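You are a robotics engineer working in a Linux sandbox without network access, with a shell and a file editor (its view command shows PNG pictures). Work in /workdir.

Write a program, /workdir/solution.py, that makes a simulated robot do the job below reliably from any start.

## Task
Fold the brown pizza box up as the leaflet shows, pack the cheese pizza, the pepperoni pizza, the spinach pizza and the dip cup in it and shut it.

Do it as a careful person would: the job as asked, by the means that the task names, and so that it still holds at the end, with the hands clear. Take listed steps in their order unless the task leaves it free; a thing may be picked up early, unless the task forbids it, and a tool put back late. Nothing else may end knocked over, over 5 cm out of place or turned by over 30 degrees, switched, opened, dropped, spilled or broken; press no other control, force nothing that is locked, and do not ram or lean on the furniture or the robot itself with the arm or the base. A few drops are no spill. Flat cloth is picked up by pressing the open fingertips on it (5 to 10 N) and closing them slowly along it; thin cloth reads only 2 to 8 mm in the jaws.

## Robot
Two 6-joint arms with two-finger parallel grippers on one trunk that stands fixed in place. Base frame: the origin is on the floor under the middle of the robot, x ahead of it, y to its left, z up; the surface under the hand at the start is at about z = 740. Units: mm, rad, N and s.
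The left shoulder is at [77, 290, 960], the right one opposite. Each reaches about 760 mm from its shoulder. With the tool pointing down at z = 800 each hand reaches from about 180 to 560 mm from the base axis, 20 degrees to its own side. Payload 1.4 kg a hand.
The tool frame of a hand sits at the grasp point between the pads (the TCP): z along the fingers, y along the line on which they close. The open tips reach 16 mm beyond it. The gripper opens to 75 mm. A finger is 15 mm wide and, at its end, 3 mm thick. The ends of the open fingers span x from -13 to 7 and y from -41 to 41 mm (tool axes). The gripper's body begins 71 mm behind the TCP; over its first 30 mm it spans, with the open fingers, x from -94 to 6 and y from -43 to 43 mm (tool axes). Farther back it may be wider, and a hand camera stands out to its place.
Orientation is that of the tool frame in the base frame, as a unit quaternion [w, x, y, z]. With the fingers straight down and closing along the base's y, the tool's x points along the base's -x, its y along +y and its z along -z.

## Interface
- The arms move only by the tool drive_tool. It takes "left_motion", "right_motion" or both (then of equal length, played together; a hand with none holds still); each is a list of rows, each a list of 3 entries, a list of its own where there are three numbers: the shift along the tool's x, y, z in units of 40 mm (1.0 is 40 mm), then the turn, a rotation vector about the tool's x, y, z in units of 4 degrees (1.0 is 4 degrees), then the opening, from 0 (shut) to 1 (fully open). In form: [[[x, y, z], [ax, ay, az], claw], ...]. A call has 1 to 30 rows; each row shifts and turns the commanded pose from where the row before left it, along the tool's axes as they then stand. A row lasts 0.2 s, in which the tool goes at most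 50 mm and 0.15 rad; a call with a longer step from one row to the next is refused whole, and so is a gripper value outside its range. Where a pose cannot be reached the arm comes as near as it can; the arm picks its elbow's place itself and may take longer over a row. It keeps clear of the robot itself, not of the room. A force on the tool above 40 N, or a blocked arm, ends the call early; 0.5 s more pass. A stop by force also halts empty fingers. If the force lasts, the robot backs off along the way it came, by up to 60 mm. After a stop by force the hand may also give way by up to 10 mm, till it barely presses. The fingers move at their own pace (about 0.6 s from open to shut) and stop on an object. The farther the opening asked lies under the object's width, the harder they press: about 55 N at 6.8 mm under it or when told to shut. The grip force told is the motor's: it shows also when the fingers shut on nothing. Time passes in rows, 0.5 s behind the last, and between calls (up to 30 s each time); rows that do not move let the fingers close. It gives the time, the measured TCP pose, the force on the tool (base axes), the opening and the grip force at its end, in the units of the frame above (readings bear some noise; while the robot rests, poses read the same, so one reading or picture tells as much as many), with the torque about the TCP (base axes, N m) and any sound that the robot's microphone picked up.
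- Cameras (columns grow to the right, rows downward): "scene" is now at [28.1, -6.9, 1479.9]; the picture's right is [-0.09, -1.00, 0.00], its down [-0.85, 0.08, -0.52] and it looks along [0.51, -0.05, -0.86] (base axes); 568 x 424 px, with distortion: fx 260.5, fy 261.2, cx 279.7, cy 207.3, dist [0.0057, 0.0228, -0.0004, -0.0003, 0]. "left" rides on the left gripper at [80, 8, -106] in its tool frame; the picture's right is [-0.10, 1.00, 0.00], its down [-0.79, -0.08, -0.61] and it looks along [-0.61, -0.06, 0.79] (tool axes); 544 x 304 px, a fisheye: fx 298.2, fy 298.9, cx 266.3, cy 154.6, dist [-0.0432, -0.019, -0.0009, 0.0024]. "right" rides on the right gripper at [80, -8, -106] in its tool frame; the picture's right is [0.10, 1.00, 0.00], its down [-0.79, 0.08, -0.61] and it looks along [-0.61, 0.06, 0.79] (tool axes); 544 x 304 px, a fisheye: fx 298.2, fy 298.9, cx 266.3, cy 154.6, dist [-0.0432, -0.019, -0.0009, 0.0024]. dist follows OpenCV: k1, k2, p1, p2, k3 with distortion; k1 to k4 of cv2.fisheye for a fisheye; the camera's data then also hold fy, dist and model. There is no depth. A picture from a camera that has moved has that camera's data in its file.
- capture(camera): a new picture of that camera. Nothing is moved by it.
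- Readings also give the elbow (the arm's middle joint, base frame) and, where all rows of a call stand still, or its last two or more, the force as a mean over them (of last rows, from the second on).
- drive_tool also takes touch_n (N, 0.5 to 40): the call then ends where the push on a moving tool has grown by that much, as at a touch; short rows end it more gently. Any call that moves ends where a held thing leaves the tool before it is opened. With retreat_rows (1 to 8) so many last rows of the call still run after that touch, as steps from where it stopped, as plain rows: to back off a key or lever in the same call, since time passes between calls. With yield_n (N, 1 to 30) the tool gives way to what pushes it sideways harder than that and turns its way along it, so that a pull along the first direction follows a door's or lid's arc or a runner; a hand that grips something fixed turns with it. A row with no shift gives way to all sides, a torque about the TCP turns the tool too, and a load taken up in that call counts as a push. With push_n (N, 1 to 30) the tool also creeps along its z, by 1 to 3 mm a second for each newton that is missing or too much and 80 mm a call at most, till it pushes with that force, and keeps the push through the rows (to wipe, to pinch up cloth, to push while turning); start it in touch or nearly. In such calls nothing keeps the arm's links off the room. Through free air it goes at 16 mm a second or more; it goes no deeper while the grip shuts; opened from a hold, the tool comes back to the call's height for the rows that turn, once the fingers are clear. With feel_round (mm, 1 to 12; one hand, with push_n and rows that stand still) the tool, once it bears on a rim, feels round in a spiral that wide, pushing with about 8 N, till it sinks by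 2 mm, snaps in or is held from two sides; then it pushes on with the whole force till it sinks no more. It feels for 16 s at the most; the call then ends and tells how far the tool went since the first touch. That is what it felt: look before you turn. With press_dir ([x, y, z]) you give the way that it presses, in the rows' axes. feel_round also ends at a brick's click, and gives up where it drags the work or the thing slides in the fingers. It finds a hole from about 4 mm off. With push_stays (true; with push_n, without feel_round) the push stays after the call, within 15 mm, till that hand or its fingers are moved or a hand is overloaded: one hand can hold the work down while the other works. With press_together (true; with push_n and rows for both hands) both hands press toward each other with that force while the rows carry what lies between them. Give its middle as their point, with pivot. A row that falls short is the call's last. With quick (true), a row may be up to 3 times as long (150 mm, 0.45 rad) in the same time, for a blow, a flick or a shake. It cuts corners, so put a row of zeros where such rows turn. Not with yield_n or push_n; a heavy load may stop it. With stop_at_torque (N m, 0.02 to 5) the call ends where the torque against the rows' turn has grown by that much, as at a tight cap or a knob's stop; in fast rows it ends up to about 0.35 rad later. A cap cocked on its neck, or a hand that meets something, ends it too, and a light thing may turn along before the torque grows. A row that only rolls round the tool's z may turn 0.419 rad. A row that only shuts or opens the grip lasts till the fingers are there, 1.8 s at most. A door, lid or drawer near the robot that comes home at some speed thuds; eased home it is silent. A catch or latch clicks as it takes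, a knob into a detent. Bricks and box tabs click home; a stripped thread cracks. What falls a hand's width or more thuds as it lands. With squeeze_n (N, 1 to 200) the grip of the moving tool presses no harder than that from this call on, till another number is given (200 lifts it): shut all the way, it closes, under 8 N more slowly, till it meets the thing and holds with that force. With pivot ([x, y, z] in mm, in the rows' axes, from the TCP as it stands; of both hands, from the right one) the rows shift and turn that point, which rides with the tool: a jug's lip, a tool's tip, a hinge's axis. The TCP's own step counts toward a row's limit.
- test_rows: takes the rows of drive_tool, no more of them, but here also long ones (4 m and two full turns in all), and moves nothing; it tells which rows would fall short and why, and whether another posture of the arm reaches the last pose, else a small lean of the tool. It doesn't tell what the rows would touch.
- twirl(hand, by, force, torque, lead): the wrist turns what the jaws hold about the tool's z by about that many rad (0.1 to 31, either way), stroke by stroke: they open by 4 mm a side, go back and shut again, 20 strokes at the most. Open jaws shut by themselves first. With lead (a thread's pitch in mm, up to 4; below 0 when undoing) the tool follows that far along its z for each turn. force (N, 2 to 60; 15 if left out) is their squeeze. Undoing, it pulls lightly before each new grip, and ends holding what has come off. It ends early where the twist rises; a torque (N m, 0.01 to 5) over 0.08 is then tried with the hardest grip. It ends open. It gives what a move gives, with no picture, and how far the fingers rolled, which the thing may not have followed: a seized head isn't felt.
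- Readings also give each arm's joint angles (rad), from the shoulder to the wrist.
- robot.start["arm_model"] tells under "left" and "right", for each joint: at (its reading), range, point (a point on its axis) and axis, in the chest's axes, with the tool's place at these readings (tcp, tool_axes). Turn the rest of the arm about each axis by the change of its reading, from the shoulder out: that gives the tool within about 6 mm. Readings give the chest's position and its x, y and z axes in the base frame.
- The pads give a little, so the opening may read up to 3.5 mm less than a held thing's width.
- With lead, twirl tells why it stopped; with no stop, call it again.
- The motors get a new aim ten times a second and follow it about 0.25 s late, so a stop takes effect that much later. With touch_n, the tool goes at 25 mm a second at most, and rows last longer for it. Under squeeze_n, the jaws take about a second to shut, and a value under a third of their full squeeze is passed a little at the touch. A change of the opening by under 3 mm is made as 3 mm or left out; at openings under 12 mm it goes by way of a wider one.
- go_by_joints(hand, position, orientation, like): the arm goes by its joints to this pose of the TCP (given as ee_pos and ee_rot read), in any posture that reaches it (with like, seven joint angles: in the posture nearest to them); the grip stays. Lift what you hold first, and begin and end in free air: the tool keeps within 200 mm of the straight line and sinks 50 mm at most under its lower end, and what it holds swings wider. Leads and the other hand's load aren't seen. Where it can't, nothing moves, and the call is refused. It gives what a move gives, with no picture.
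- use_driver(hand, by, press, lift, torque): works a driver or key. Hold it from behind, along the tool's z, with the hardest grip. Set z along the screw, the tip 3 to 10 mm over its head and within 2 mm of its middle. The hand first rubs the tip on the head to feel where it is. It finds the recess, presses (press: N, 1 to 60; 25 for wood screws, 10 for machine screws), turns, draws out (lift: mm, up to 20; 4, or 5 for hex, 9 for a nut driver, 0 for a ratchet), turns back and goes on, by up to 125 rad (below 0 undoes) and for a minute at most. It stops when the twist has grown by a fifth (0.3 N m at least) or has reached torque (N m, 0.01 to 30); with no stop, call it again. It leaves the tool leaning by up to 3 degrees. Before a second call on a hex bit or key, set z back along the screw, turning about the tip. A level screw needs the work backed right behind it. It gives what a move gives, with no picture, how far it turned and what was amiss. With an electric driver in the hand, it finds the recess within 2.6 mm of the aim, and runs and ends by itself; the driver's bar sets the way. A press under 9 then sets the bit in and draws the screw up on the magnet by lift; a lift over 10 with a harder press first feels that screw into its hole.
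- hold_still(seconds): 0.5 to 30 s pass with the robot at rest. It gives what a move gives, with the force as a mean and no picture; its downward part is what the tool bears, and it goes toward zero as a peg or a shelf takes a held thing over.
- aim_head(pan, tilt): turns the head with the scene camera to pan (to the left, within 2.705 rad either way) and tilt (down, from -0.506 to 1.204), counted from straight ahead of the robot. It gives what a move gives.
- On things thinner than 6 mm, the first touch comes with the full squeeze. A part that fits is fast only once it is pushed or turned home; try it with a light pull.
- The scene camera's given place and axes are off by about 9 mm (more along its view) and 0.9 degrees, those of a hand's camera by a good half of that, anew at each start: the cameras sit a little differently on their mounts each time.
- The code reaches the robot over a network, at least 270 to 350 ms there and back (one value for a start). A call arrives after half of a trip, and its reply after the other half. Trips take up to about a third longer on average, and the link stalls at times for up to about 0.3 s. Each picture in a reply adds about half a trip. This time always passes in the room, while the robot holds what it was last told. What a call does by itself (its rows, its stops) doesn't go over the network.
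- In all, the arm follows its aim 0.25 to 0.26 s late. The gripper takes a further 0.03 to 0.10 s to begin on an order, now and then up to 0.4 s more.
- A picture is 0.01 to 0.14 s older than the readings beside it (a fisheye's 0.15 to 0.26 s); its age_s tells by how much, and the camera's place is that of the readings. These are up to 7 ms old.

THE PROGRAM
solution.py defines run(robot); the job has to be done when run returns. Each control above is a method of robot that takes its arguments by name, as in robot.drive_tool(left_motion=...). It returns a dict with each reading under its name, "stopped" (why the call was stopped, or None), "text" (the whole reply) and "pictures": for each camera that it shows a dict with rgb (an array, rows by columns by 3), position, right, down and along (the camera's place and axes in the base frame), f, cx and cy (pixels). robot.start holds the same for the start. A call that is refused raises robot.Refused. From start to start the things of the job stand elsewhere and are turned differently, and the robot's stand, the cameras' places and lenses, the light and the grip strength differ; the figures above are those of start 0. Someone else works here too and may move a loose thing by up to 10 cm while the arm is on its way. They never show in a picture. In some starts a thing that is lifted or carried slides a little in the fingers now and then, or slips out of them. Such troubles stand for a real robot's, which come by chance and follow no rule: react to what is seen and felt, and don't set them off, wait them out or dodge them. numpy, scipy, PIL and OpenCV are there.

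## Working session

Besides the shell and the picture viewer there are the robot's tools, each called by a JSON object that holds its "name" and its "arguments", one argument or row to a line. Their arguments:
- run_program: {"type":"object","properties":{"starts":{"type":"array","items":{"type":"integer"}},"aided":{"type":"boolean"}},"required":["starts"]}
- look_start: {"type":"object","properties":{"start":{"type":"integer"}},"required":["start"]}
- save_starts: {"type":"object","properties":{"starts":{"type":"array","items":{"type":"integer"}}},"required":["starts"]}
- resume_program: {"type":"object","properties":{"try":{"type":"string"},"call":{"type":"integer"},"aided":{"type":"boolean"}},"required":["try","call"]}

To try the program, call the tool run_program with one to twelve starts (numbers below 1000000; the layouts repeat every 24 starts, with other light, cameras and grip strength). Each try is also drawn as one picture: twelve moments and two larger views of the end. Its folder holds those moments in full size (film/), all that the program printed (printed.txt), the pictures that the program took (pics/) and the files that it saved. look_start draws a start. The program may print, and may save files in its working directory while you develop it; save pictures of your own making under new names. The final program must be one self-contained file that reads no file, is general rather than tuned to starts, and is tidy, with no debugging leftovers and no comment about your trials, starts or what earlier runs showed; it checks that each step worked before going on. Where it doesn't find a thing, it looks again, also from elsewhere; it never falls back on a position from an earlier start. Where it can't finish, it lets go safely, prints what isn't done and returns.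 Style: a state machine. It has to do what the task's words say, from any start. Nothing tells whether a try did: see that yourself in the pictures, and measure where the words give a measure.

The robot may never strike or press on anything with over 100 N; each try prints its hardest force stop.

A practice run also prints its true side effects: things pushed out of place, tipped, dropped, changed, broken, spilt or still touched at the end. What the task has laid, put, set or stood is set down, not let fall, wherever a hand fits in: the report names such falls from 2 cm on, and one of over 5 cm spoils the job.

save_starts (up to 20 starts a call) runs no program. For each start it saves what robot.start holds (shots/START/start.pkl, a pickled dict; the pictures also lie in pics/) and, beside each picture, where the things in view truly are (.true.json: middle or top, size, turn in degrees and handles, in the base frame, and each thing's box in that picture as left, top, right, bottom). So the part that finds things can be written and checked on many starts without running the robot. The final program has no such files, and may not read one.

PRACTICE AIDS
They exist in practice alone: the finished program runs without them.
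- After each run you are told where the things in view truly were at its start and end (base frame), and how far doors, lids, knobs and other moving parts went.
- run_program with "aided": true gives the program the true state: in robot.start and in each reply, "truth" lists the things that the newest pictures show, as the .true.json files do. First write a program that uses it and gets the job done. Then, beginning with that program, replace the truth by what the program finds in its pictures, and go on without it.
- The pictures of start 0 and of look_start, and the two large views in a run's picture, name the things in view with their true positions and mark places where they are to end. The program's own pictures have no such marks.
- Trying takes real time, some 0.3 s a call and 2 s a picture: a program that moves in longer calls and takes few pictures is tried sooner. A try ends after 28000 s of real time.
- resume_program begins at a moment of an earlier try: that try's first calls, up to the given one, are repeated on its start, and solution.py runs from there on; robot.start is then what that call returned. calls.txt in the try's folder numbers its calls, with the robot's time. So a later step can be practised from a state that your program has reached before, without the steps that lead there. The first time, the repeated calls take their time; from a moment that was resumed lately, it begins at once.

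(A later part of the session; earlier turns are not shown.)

View /tmp/m.png

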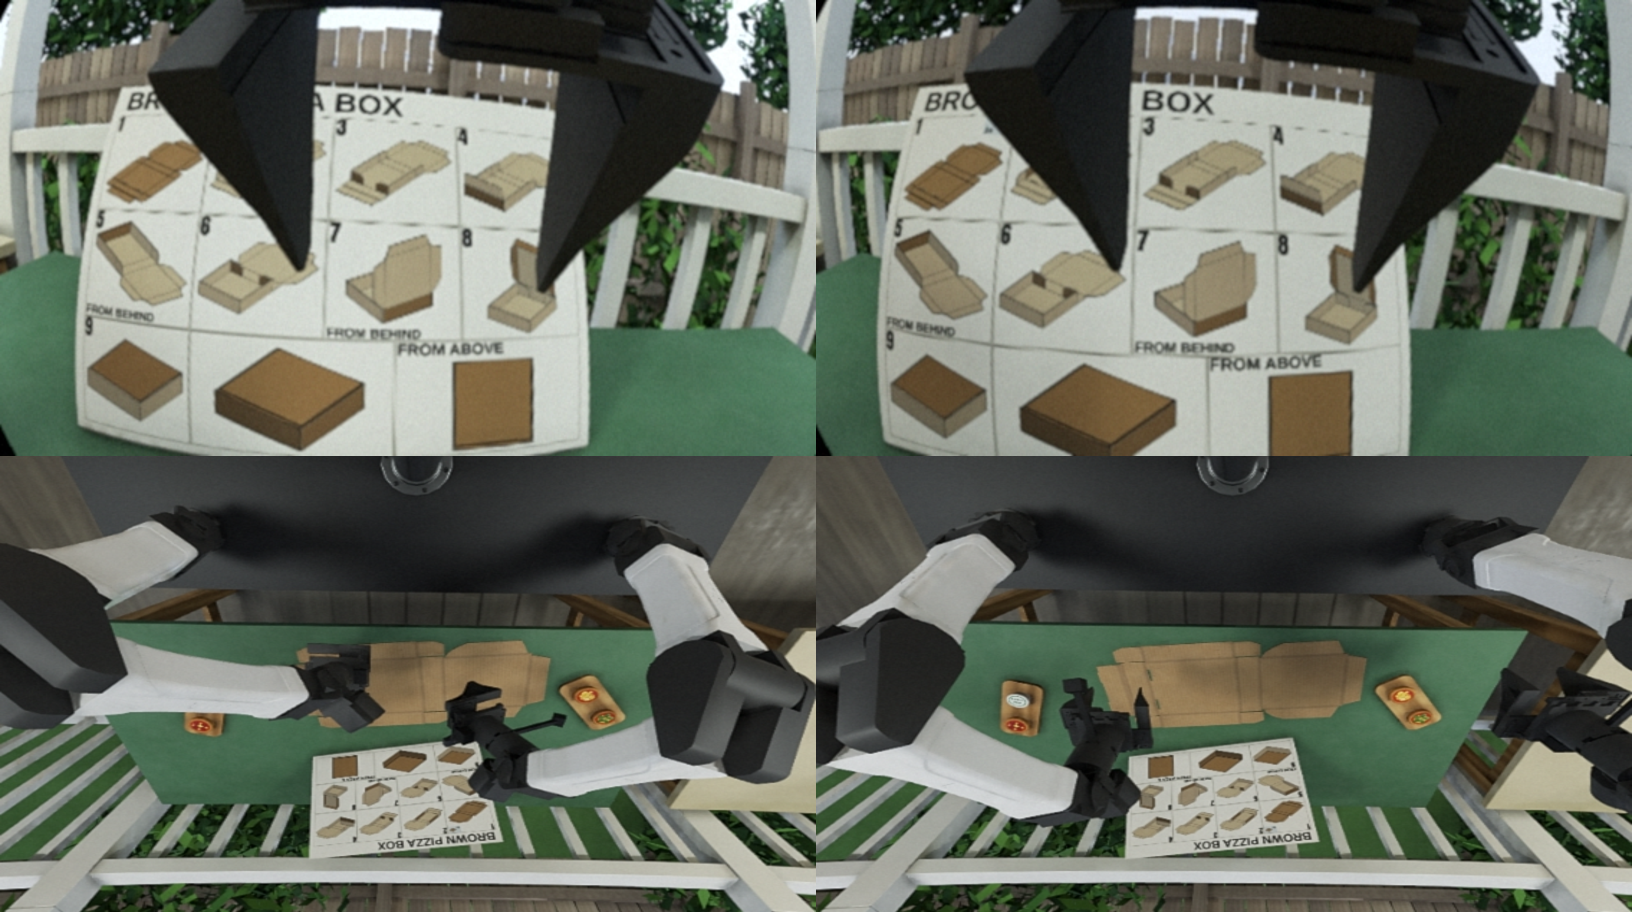

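```bash
cd /workdir; rm -rf src_093; cp -r src src_093; sed -n '40,200p' dev/dry.py; grep -n "== \(wing\|flap\|lid\|ear\)" runs/091_start1200/detail.txt runs/091_start1220/detail.txt runs/091_start1223/detail.txt; cat dev/x.sh
```

```text
def dry(n,first=None):
    global sightings,locate,drift,Plan,COST
    T=truth(n); fake=Fake(n); job=Job(fake); fake.bind(job); rig=job.rig; job.calibrated=True
    v=View(fake.start['pictures']['scene']); rig.box=truebox(T['brown pizza box'])
    feet={t:V(*T[t.name]['centre'][:2],752) for t in THINGS if t.name in T}
    class P(Plan0):
        def __init__(s,view):
            s.view=v; s.green=np.ones(s.GRID.shape[:2],bool)
            for a,b in ((0,2),(1,3)):
                p,q=(V(*T[THINGS[k].name]['centre'][:2]) for k in (a,b)); u=unit(q-p); d=s.GRID[...,:2]-(p+q)/2
                s.green&=(abs(d@u)>100)|(abs(d@u[::-1].__mul__([1,-1]))>42)
            s.bare=s.green
        table_edge=lambda s: edge
        leaflet=lambda s,b: leaf
    edge=Plan0(v).table_edge(); leaf=np.where(abs(Plan0.GRID[0,:,1]+20)<260,np.maximum(Plan0(v).leaflet(rig.box),605),1000); Plan=P
    Packer.things_in=lambda s,view: dict(feet)
    sightings=lambda view,level,k=0: {t:[f] for t,f in feet.items()}
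    locate=lambda view,thing,top: top; drift=lambda *a: 0*Z
    def inspect(self):
        for h in rig.hands: rig.park(h)
        rig.box=rig.box.folded(rig.outcomes[1 if len(rig.outcomes[0])==3 and 'lid' in rig.outcomes[0] else -1]); feet.update({t:f for t,f in rig.feet.items() if rig.box.holds(f)}); self.note_table(v)
        vs=[]
        for _ in range(2*bool(rig.outcomes[-1])*(not os.environ.get('NOLOOK'))):
            h,a=rig.vantage(self.fold.creases,vs)
            rig.look_from(h,a); rig.park(h); vs.append(copy.copy(h.lens_at(a)))
        if rig.box.folds(FRONT)>LOCKED: rig.clicks=2; rig.box=rig.box.folded({e+m:90 for e in('near ','far ') for m in('side','front ear')})
        rig.outcomes=[{}]; return 'choose'
    Job.inspect=inspect
    def low(s,hand,way):
        w=LOWERED(s,hand,way); out.append(f'h{hand.arm.pose(w)[0][:,2].max()-760:.0f}'); return w
    Rig.lowered=low
    for h in rig.hands: rig.park(h)
    state='inspect'; out=[]; t0=time.time()
    while state:
        COST=''; fake.guard=99
        if first and state not in ('inspect','choose','shift'):
            if first in (state,job.fold.plan[5:] if state=='make_fold' else ''): first=None
            else:
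                keep=Hands.team,Hands.bend,Hands.vantage,Hands.look_from,Packer.transfer; Hands.team=lambda *a,**k:(); Hands.bend=Hands.look_from=lambda *a,**k:None; Hands.vantage=lambda *a:(rig.hands[0],rig.hands[0].aim)
                Packer.transfer=lambda s,t,f: s.feet.update({t:s.box.at(0,0,3)})
                getattr(job,state)(); state=job.inspect(); Hands.team,Hands.bend,Hands.vantage,Hands.look_from,Packer.transfer=keep; continue
        try: new=getattr(job,state)()
        except Trouble as e:
            out.append(f'!!{state}: {e}'); 
            if LOUD: traceback.print_exc(limit=-3)
            if state in('inspect','shift') or len(out)>40: break
            for h in rig.hands: h.cargo=None
            rig.withdraw(); new='inspect'; out.append('')
            if state=='pack': job.note_packed(rig.box.at(0,0)); job.packed={t:(s if norm(s[:2])>1 else V(0,500,0)) for t,s in job.packed.items()}
        if state not in('inspect','choose','finish'): out.append(f'{job.fold.plan[5:] if state=="make_fold" else state}{COST}'+(str(rig.box.centre[:2]) if state=='shift' else ''))
        if fake.guard<9: out.append(f'GUARD{fake.guard:.0f}')
        state=new
    print(n,edge,' '.join(out),f't={fake.t:.0f} cpu={time.time()-t0:.0f}',flush=True)
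Plan0=Plan; LOWERED=Rig.lowered
if __name__=='__main__':
    for n in sys.argv[1:]: dry(int(n),os.environ.get('FIRST'))
runs/091_start1200/detail.txt:146:#139 == ear t=405
runs/091_start1200/detail.txt:178:#170 == ear t=513
runs/091_start1200/detail.txt:287:#265 == ear t=830
runs/091_start1200/detail.txt:319:#295 == ear t=934
runs/091_start1200/detail.txt:350:#324 == wing t=1033
runs/091_start1200/detail.txt:396:#361 == wing t=1151
runs/091_start1200/detail.txt:436:#395 == flap t=1270
runs/091_start1200/detail.txt:576:#520 == lid t=1573
runs/091_start1220/detail.txt:235:#212 == ear t=581
runs/091_start1220/detail.txt:268:#244 == ear t=697
runs/091_start1220/detail.txt:383:#345 == ear t=1028
runs/091_start1220/detail.txt:413:#373 == ear t=1132
runs/091_start1220/detail.txt:470:#423 == ear t=1280
runs/091_start1220/detail.txt:502:#453 == wing t=1383
runs/091_start1220/detail.txt:546:#489 == wing t=1502
runs/091_start1220/detail.txt:596:#528 == flap t=1642
runs/091_start1223/detail.txt:150:#143 == ear t=420
runs/091_start1223/detail.txt:183:#175 == ear t=532
runs/091_start1223/detail.txt:303:#281 == ear t=875
runs/091_start1223/detail.txt:360:#332 == ear t=1032
runs/091_start1223/detail.txt:391:#360 == ear t=1129
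runs/091_start1223/detail.txt:422:#389 == wing t=1233
runs/091_start1223/detail.txt:469:#428 == wing t=1359
runs/091_start1223/detail.txt:500:#456 == wing t=1454
runs/091_start1223/detail.txt:540:#489 == flap t=1563
runs/091_start1223/detail.txt:681:#616 == lid t=1868
#!/bin/bash
# x.sh run from to : working lines, no holder
awk -F'[# ]' -v a=$2 -v b=$3 '$2>=a && $2<=b' /workdir/runs/$1/detail.txt | grep -v "fit \|whereab\|withdraw\|let_up\|look_from\|press \|bear_down\|{}" | grep -v "bend .*f \[[^]]*-\(27\|20\|18\|16\|15\)\. *\] load" | awk '/ land /{l=$0; next} {if(l){print l; l=""} print}' | sed "s/TRUE \[[^]]*\] [0-9]* //; s/\[ */[/g; s/  */ /g; s/\. / /g; s/\.\]/]/g; s/ \]/]/g; s/ bend / /; s/ aim / /; s/-0 /0 /g; s/'//g; s/ {.*chee.*//; s/ w [0-9.]* *$//" | cut -c1-${W:-150}
```

```bash
cd /workdir && ls && ls src dev && wc -l src/* && diff -r src src_093 && echo same && cat src/g_job*
```

```text
clean_093.py
dev
pics
runs
shots
solution.py
src
src_091
src_093
start0
dev:
D.npy
angles.py
arc.py
b.sh
base.py
bot.py
box.py
cam.py
ck.py
clean.sh
crop.py
d.sh
dry.py
e1.py
e10.py
e11.py
e2.py
e3.py
e4.py
e5.py
e6.py
e7.py
e8.py
e9.py
e_pry.py
ear.py
ed.py
ev.py
exp.py
fake.py
fill.py
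fin.py
fitguard.py
fitpair.py
fitpair2.py
fitpair3.py
fitpair4.py
fitpair5.py
hook.py
ins.py
kin.py
kn.py
last.sh
lib0.py
lk.py
loc.py
loc2.py
lv.py
mk.sh
model.py
mont.py
ncc.py
off.py
p.sh
pry.py
pv.py
rm.py
sd.py
se.py
sg.py
sh.sh
tr.sh
v3.py
vv.py
vz.py
w.sh
wh.py
wing.py
x.sh

src:
a_geometry.py
b_arm.py
c_box.py
d_vision.py
d_wares.py
e_rig.py
f_hands.py
f_pack.py
g_job.py
    68 src/a_geometry.py
   110 src/b_arm.py
   139 src/c_box.py
   279 src/d_vision.py
   105 src/d_wares.py
   392 src/e_rig.py
   505 src/f_hands.py
   198 src/f_pack.py
   408 src/g_job.py
  2204 total
same


# ---------------------------------------------------------------- the job

FRONT = ('front wall', 'wall top', 'inner wall')
LID = ('back wall', 'lid')
ENDS_OF_BOX = ('far ', 'near ')
LOCKED = 245            # the least sum of the front's creases with the tabs in their slots
LOCKED_FRONT = {**dict(zip(FRONT, (90, 85, 95))), **{end + name: 90 for end in ENDS_OF_BOX for name in ('side', 'front ear')}}
SET = .65               # the share of a bend, beyond its first 11 degrees, that stays


@dataclass(frozen=True)
class Fold:
    """A step of the leaflet."""
    plan: str               # the method that plans it
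    creases: tuple
    least: float            # what they add up to when it is done
    rest: float = 0.        # where a single crease should come to rest
    most: float = 0.        # how far it may be bent for that
    before: str = 'base'    # the panel that bars this step once it is up


BACK_EARS = [Fold('plan_ear', (end + 'back ear',), 85, 92, 165, 'back wall') for end in ENDS_OF_BOX]
FOLDS = (*(Fold('plan_side', (end + 'side',), 83, 89, 160, end + 'front ear') for end in ENDS_OF_BOX),
         *(Fold('plan_ear', (end + 'front ear',), 78, 93, 165, 'front wall') for end in ENDS_OF_BOX),
         *(Fold('plan_ear', (end + 'side',), 80, 93, 165, 'front wall') for end in ENDS_OF_BOX),
         Fold('plan_front', FRONT, 80), Fold('plan_tuck', FRONT, LOCKED), *BACK_EARS,
         *(Fold('plan_wing', (end + 'wing',), 87, 92, 168, 'back wall') for end in ENDS_OF_BOX),
         Fold('plan_flap', ('flap',), 48, 53, 125, 'back wall'))
LID_UP = Fold('plan_lid', LID, 30)


class Job:
    """The state machine: each state is a method that gives the name of the next. Every step that touches the box is followed
    by 'inspect', which measures what it did, and by 'choose', which repeats it or goes on."""
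    MOST_TRIES, MOST_TROUBLES = 8, 30

    def __init__(self, robot):
        self.rig = Packer(robot)
        self.tries, self.troubles, self.calibrated = Counter(), 0, False
        self.fold, self.farther, self.places, self.pulls = None, Counter(), [], []
        self.place, self.thing, self.packed, self.undone = None, None, {}, 'the box is not folded'

    def step(self, state):
        """Runs a state. Whatever goes wrong in it, the hands let go and the work is looked at anew."""
        try:
            return getattr(self, state)()
        except Exception as trouble:
            print(f'{state}: {trouble}')
            say('error', traceback.format_exc(-4)) if not isinstance(trouble, (Trouble, self.rig.robot.Refused)) else 0
            self.troubles += 1
            self.rig.withdraw()
            return 'give_up' if self.troubles > self.MOST_TROUBLES else 'inspect' if self.calibrated else 'survey'

    def give_up(self):
        self.rig.withdraw()
        print('Not finished:', self.undone)

    # Looking

    def overview(self, guesses, span):
        """Clears the view and finds the box, in one of these states, with the scene camera; if need be from other sides."""
        rig = self.rig
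        for hand in rig.hands:
            rig.park(hand)
        for pan in (None, .3, -.3):
            if pan is not None:
                rig.note(rig.robot.aim_head(pan=pan, tilt=1.))
            view = rig.view()
            seen = rig.find_box(view, guesses, span)
            if pan is not None:
                rig.note(rig.robot.aim_head(pan=0., tilt=1.))
            if seen:
                return view
        raise Trouble('the box is not found')

    def survey(self):
        rig = self.rig
        rig.box = None
        rig.forget()
        rig.note(rig.robot.aim_head(pan=0., tilt=1.))
        for hand in rig.hands:
            rig.park(hand, afresh=True)
        view = self.overview([Box(450, -84 * side, 0, side) for side in (1, -1)], 400)
        plan = Plan(view)
        rig.table_edge, rig.leaflet = plan.table_edge(), plan.leaflet(rig.box)
        return 'calibrate'

    def calibrate(self):
        rig = self.rig
        before = rig.view()
        for hand in rig.hands:
            rig.calibrate(hand)
            rig.park(hand)
        after = rig.view()
        before.p, before.R = after.p, after.R
        for view in (before, after):
            view.register(rig.box, np.diag(np.repeat([20., 1], 3) ** 2))
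        say('moved px', norm(before.project(rig.box.rim[0]) - after.project(rig.box.rim[0])).max())
        if norm(before.project(rig.box.rim[0]) - after.project(rig.box.rim[0])).max() > 1.5:
            raise Trouble('the blank has been moved')
        self.calibrated = True
        return 'inspect'

    def inspect(self):
        """Finds the box and the things, and measures the creases that the last step has worked on, and any back ear that it has knocked."""
        rig = self.rig
        view = self.overview([rig.box.folded(outcome) for outcome in rig.outcomes], 130)
        self.note_table(view)
        free = list(rig.outcomes[-1])
        if free:
            views = [view]
            for _ in range(2):
                hand, aim = rig.vantage(self.fold.creases, views[1:])
                views.append(rig.look_from(hand, aim))
                rig.park(hand)
                rig.fit(views[-1], skip=free, earlier=views[:-1])
                rig.box = fold_to_fit(views, [rig.box.folded(outcome) for outcome in rig.outcomes], free)
            measured(self, free, views)
            short = self.fold.rest - rig.box.folds(self.fold.creases)
            if 0 < short < .6 * self.fold.rest:
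                self.farther[self.fold] += min(short / SET, 15)
            if rig.box.folds(FRONT) > LOCKED - 60 * (rig.clicks > 1):
                rig.box = rig.box.folded(LOCKED_FRONT)
        rig.outcomes = [{}]
        for fold in BACK_EARS:
            made = fold.creases[0] not in free and rig.box.folds(fold.creases) > 60
            if made and rig.box.folds(LID) < 20 and view.shows_undone(rig.box, *fold.creases):
                self.fold = fold
                rig.expect(fold.creases, [45], [8])
                return 'inspect'
        return 'choose'

    def note_table(self, view):
        """Notes where the things and their boards are, and the best place for the box."""
        rig, plan = self.rig, Plan(view)
        rig.table_edge, rig.leaflet = plan.table_edge(), plan.leaflet(rig.box)
        laid = {thing: foot for thing, foot in rig.feet.items() if rig.box.holds(foot)}
        rig.feet = {**laid, **rig.things_in(view)}
        if self.thing in rig.feet and rig.box.holds(rig.feet[self.thing]):
            self.note_packed(laid.get(self.thing, rig.feet[self.thing]))
        rig.feet = {**{thing: foot for thing, foot in rig.feet.items() if not rig.box.holds(foot)},
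                    **{thing: rig.box.at(*spot) for thing, spot in self.packed.items()}}
        rig.boards = plan.boards(rig.box, rig.table_edge, [foot for foot in rig.feet.values() if not rig.box.holds(foot)])
        self.note_places(plan)

    def note_places(self, plan):
        """Ranks the places to which the box can be slid: square to the robot, within easy reach, clear of the other things.
        Flat panels are best taken up well on the table or well over its edge."""
        rig, box, room = self.rig, self.rig.box, plan.room(self.rig.box, self.rig.table_edge)
        creased = box.angles['flap'] > 40
        least = max(rig.table_edge + 102, 395) if creased else 395
        goals = np.array([(*box.centre[:2], box.yaw)] + [(least + x, y, 0) for x in range(-40, 31, 5) for y in range(-204, 205, 6)])
        outline = np.unique(((box.rim[0] - box.centre) @ box.axes * [.1, .1 * box.lid_side, 0]).round(), axis=0) * 10

        def placed(points, poses):
            return points @ rot(Z, poses[:, 2]).transpose(0, 2, 1) + poses[:, None] * [1, 1, 0]

        gaps = [sample(room, plan.cells(placed(outline, goals[0] + (goals - goals[0]) * share))[..., ::-1]).min(1)
                for share in (.33, .67, 1)]
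        x, y, yaw = goals.T
        costs = abs(x - least) + abs(y + 84 * box.lid_side) / 2 + 5 * abs(yaw)
        costs += 4 * np.maximum(45 - gaps[-1], 0) + 20 * np.maximum(10 - np.min(gaps, 0), 0)
        if creased:
            costs += 3 * np.maximum(least - x, 0) * (least > 395)
        else:
            far_side = placed(np.array([(91, y * box.lid_side, 0) for y in range(-150, 330, 30)]), goals)
            costs += 4 * np.maximum(130 - rig.before_leaflet(far_side).min(1), 0)
        for name, edge in (('near side', V(-140, 0, 0)), ('near wing', V(-127.7, 250 * box.lid_side, 0))):
            costs += 8 * np.maximum(22 - abs(placed(edge[None], goals)[:, 0, 0] - rig.table_edge - 6.5), 0) * (box.angles[name] < 15)
        order = 1 + costs[1:].argsort()
        self.places = [box.moved(*goals[i]) for i in order if costs[i] < costs[order[0]] + 250]
        self.place = self.places[0] if costs[0] > costs[order[0]] + (35 if box.angles['far side'] < 40 else 55) else None
        say('place', self.places[0].centre, round(costs[order[0]]), round(costs[0]), rig.table_edge, rig.leaflet.min(), {t.name[:4]: f.round().tolist() for t, f in rig.feet.items()})

    def note_packed(self, foot):
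        """Counts the thing in hand as packed if that place, where it has been seen, is in the box."""
        if self.rig.box.holds(foot):
            self.packed[self.thing] = (foot - self.rig.box.centre) @ self.rig.box.axes
            self.thing = None

    def is_due(self, fold):
        """Whether a fold has still to be made. A little less will do where it has been made more than once."""
        box, allowance = self.rig.box, 2 * np.clip(self.tries['make_fold', fold] - 1, 0, 2)
        return box.folds(fold.creases) < fold.least - allowance and box.angles[fold.before] < 30

    def choose(self):
        """Picks the first step that is not done yet."""
        rig, box = self.rig, self.rig.box
        folds = [fold for fold in FOLDS if self.is_due(fold)]
        loose = [thing for thing in THINGS if thing not in self.packed]
        self.fold = folds[0] if folds else LID_UP
        if folds:
            unseated = box.folds(FRONT) > LOCKED and rig.clicks < 2 and self.tries['seat', FRONT] < 2
            state, what = ('seat', FRONT) if unseated else ('make_fold', self.fold)
            self.undone = f'the {self.fold.creases[0]} is not folded, {len(loose)} things are not packed and the box is not shut'
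        elif loose:
            state, self.thing, what = 'pack', loose[0], loose[0]
            self.undone = f'not packed: {", ".join(thing.name for thing in loose)}; the box is not shut'
        elif self.pulls and self.tries['put_board_back', len(self.pulls)] < 2:
            state, what = 'put_board_back', len(self.pulls)
        elif box.folds(LID) < 175.5 or not self.tries['press_lid', LID_UP]:
            ajar = box.folds(LID) > 168 and self.tries['press_lid', LID_UP] < 2 * max(self.tries['shut', LID_UP], 1)
            state = 'make_fold' if box.folds(LID) < LID_UP.least else 'press_lid' if ajar else 'shut'
            what, self.undone = LID_UP, 'the box is not shut'
        else:
            return 'finish'
        if self.place and box.folds(LID) < 10 and self.tries['shift', what] < 3 and not self.tries['make_room', what]:
            state = 'shift'
        rig.failures = self.tries[state, what]
        self.tries[state, what] += 1
        return state if self.tries[state, what] <= self.MOST_TRIES else 'give_up'

    def finish(self):
        for hand in self.rig.hands:
            self.rig.park(hand)
        print('The box is folded, packed and shut.')

    # Folding

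    def make_fold(self):
        try:
            plan = getattr(self, self.fold.plan)()
        except NoRoom:
            return 'make_room'
        self.rig.bend(*plan, more=self.farther[self.fold] / 10)
        return 'inspect'

    def make_room(self):
        """Finds the best place for the box at which the hands can make the fold."""
        rig, box, tried = self.rig, self.rig.box, [self.rig.box]
        self.tries['make_room', self.fold] += 1
        for place in self.places:
            if len(tried) < 20 and min(norm(place.centre - other.centre) for other in tried) > 17:
                tried.append(place)
                rig.box = box.moved(*place.centre[:2], 0)
                try:
                    getattr(self, self.fold.plan)()
                    self.place = rig.box
                    return 'shift'
                except NoRoom:
                    continue
                finally:
                    rig.box, rig.outcomes = box, [{}]
        return 'give_up'

    def shift(self):
        floor = [(0, 2)] if self.packed else [(x, y) for x in range(-70, 71, 20) for y in (-70, -40, -10)]
        self.rig.drag(self.place, [floor, [(x, y) for x in range(-70, 71, 20) for y in (230, 260)]])
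        return 'inspect'

    def seat(self):
        """Presses the inner wall right down, so that its tabs click home."""
        rig = self.rig
        aims = [(hand, Aim(rig.box.at(0, -91, 52), plumb(way * rig.box.axes[:, 1]), .8)) for hand in rig.hands for way in (1, -1)]
        hand, aim = min(aims, key=lambda pair: rig.strain(pair[0], pair[1:]) + norm(pair[1].point - pair[0].arm.base) / 100)
        rig.press(hand, aim, 32)
        rig.let_up(hand)
        return 'inspect'

    # The plan for a fold is the working hand, its strokes, the other hand's stance and press, and the seconds to hold the bend.

    def overbend(self):
        return min(self.fold.rest / SET + 11 + self.farther[self.fold], self.fold.most)

    def plan_panel(self, edges, spots):
        """Takes a panel up at one of these points of its edge and bends it over, while the other hand presses on one of the spots.
        The edge of a flat panel has to lie well on the table or hang over."""
        rig, (name,), angle = self.rig, self.fold.creases, self.overbend()
        creases = [Crease(rig.box, name, V(*edge, 0)) for edge in edges]
        margins = [crease.at(0, crease.width)[0] - rig.table_edge for crease in creases]
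        options = [(abs(lean) / 12, hand, crease.scoop(sign, lean, angle, margin < 0, (25, 29, 18)[rig.failures % 3]))
                   for crease, margin in zip(creases, margins) if not -7 < margin < 20 or crease.rest > 15
                   for hand in rig.hands for lean in (0, -14, 14) for sign in (1, -1)]
        boxes = [rig.box.folded({name: a}) for a in (45, 90, angle)]
        enough = max(angle - 3, 140) if name.endswith('wing') else np.inf
        return *rig.team(options, spots, boxes), 27, 12, lambda tip: creases[0].angle_of(tip) > enough

    def plan_side(self):
        name, = self.fold.creases
        sign = PANELS[name][2][0]
        names = [name.replace('side', part) for part in ('side', 'front ear', 'back ear')]
        self.rig.expect(names, (45, 0, 0), (86, -10, -10), (91, -28, -28))
        return self.plan_panel([(140 * sign, y) for y in range(-60, 61, 30)],
                               [(x * sign, y) for x in range(-35, 26, 15) for y in range(-80, 81, 20)])

    def plan_wing(self):
        sign = PANELS[self.fold.creases[0]][2][0]
        self.rig.expect(self.fold.creases, [45], [96])
        return self.plan_panel([(127.7 * sign, y) for y in range(215, 291, 25)],
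                               [(x * sign, y) for x in range(-35, 26, 15) for y in range(170, 311, 20)])

    def plan_flap(self):
        self.rig.expect(self.fold.creases, [28], [60])
        return self.plan_panel([(x, 367) for x in (-30, 0, 30)], [(x, y) for x in range(-40, 41, 20) for y in range(195, 271, 15)])

    def plan_ear(self):
        """Rolls an ear in. A side that leans out is drawn in by its front ear."""
        rig, name, angle = self.rig, self.fold.creases[0].replace('side', 'front ear'), self.overbend()
        toward = PANELS[name][2][1]
        crease = Crease(rig.box, name, V(138 * np.sign(PANELS[name][3][0, 0]), 127 * toward, 0))
        leans = [(hand, tilt, rot(np.cross(crease.foot - hand.arm.base, Z), tilt)) for hand in rig.hands for tilt in (0, 10, 20, 30)]
        options = [((tilt / 18) ** 2 + (first + 8) / 18, hand, crease.roll(sign, lean, first, angle, self.fold.rest, 22 * (toward < 0)))
                   for hand, tilt, lean in leans for sign in (1, -1) for first in (-8, 7, 22)]
        spots = [(x, y) for x in range(-40, 41, 20) for y in ((0, 20, 40, 60, 80) if toward < 0 else (-50, -30, 200, 230, 260, 290))]
        rig.expect([name, PANELS[name][0]][:1 + (toward < 0)], (45, 86), (88, 76), (88, 86))
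        return *rig.team(options, spots, [rig.box.folded({name: a}) for a in (90, angle)], grip=.8), 16, 12

    def team_for_front(self, strokes, rows):
        rig = self.rig
        options = [(abs(lean) / 12 + abs(x) / 25, hand, strokes(Front(rig.box, x), sign, lean))
                   for hand in rig.hands for x in (0, -15, 15) for lean in (0, -14, 14) for sign in (1, -1)]
        boxes = [rig.box.folded(dict(zip(FRONT, (90, a, a)))) for a in (30, 50)]
        return rig.team(options, [(x, y) for x in range(-40, 41, 20) for y in rows], boxes, grip=.8)

    def plan_front(self):
        self.rig.expect(FRONT, (22, 15, 0), (52, 47, 2))
        return *self.team_for_front(Front.scoop, range(-10, 61, 14)), 18, 10

    def plan_tuck(self):
        self.rig.clicks = 0
        self.rig.expect(FRONT, (55, 55, 35), (88, 75, 60), (90, 83, 96))
        return *self.team_for_front(Front.tuck, (60, 80, 120, 160)), 20, 1

    def plan_lid(self):
        rig = self.rig
        options = [(abs(lean) / 12, hand, Lid(rig.box).lift(sign, lean))
                   for hand in rig.hands for lean in (0, -14, 14, -26, 26) for sign in (1, -1)]
        boxes = [rig.box.folded(dict(zip(LID, angles))) for angles in ((45, 20), (90, 14))]
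        rig.expect(LID, (8, 10), (30, 2), (30, 42), (40, 11))
        return *rig.team(options, [(x, y) for x in (-8, 0, 8) for y in (-12, -4, 4)], boxes), 15, 10

    # Packing and shutting

    def pack(self):
        """Packs a thing. After a failure it sees whether that lies at a board's edge, and after two it seeks the thing anew."""
        rig, failures = self.rig, self.rig.failures % 3
        if self.thing not in rig.feet or failures == 2:
            rig.feet[self.thing] = rig.seek(self.thing)
        elif failures and .3 < table_round(rig.view(), rig.feet[self.thing], 45) < .9:
            return 'clear_board'
        self.note_packed(foot := rig.feet[self.thing])
        try:
            if self.thing:
                rig.transfer(self.thing, foot)
        except NoRoom:
            rig.feet[self.thing] = foot
            return 'pull_board'
        return 'inspect'

    def board(self):
        """The hand nearest to the thing to be packed, that thing's foot, and spots on the board that it touches."""
        rig, foot = self.rig, self.rig.feet[self.thing]
        for hand in rig.hands:
            rig.park(hand)
        spots = Plan(rig.view()).board_under(rig.box, rig.table_edge, foot)
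        if not (norm(spots - foot) > 45).any():
            raise Trouble(f'the {self.thing.name} cannot be taken where it lies')
        return min(rig.hands, key=lambda hand: norm(foot - hand.arm.base)), foot, spots

    def pull_board(self):
        """Draws a board nearer with a thing that is out of reach."""
        hand, foot, spots = self.board()
        toward = (hand.arm.base - foot) * [1, 1, 0]
        if norm(toward) < 620:
            raise Trouble(f'the {self.thing.name} cannot be taken where it lies')
        self.pulls.append(self.rig.pull(hand, foot, spots, 70 * unit(toward)))
        return 'inspect'

    def clear_board(self):
        """Draws a board away from a thing that lies half on it or hard by it."""
        hand, foot, spots = self.board()
        away = (spots - foot)[np.argsort(abs(norm(spots - foot) - 55))[:40]].mean(0) * [1, 1, 0]
        self.pulls.append(self.rig.pull(hand, foot, spots, 35 * unit(away)))
        return 'inspect'

    def put_board_back(self):
        self.rig.slide(*self.pulls[-1])
        self.pulls.pop()
        return 'inspect'

    def expect_lid(self):
        rest = min(self.rig.box.angles['flap'], 70)
        self.rig.expect((*LID, 'flap'), (90, 90, 88), (88, 76, rest), (50, 50, rest))

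    def shut(self):
        self.expect_lid()
        self.rig.shut()
        return 'inspect'

    def press_lid(self):
        """Pushes the lid right down at its front."""
        rig = self.rig
        self.expect_lid()
        hand, top = rig.hands[::rig.box.lid_side][1], Lid(rig.box).guide(166, 50)
        rig.travel(hand, top.shifted(60 * Z))
        rig.move(hand, top.shifted(8 * Z, force=-2 * Z), top.but(force=-4 * Z), speed=5, still=2)
        peek(hand, 'press', 0)
        rig.wait(10)
        rig.let_up(hand)
        return 'inspect'


def run(robot):
    job, state = Job(robot), 'survey'
    while state:
        state = job.step(state)
```

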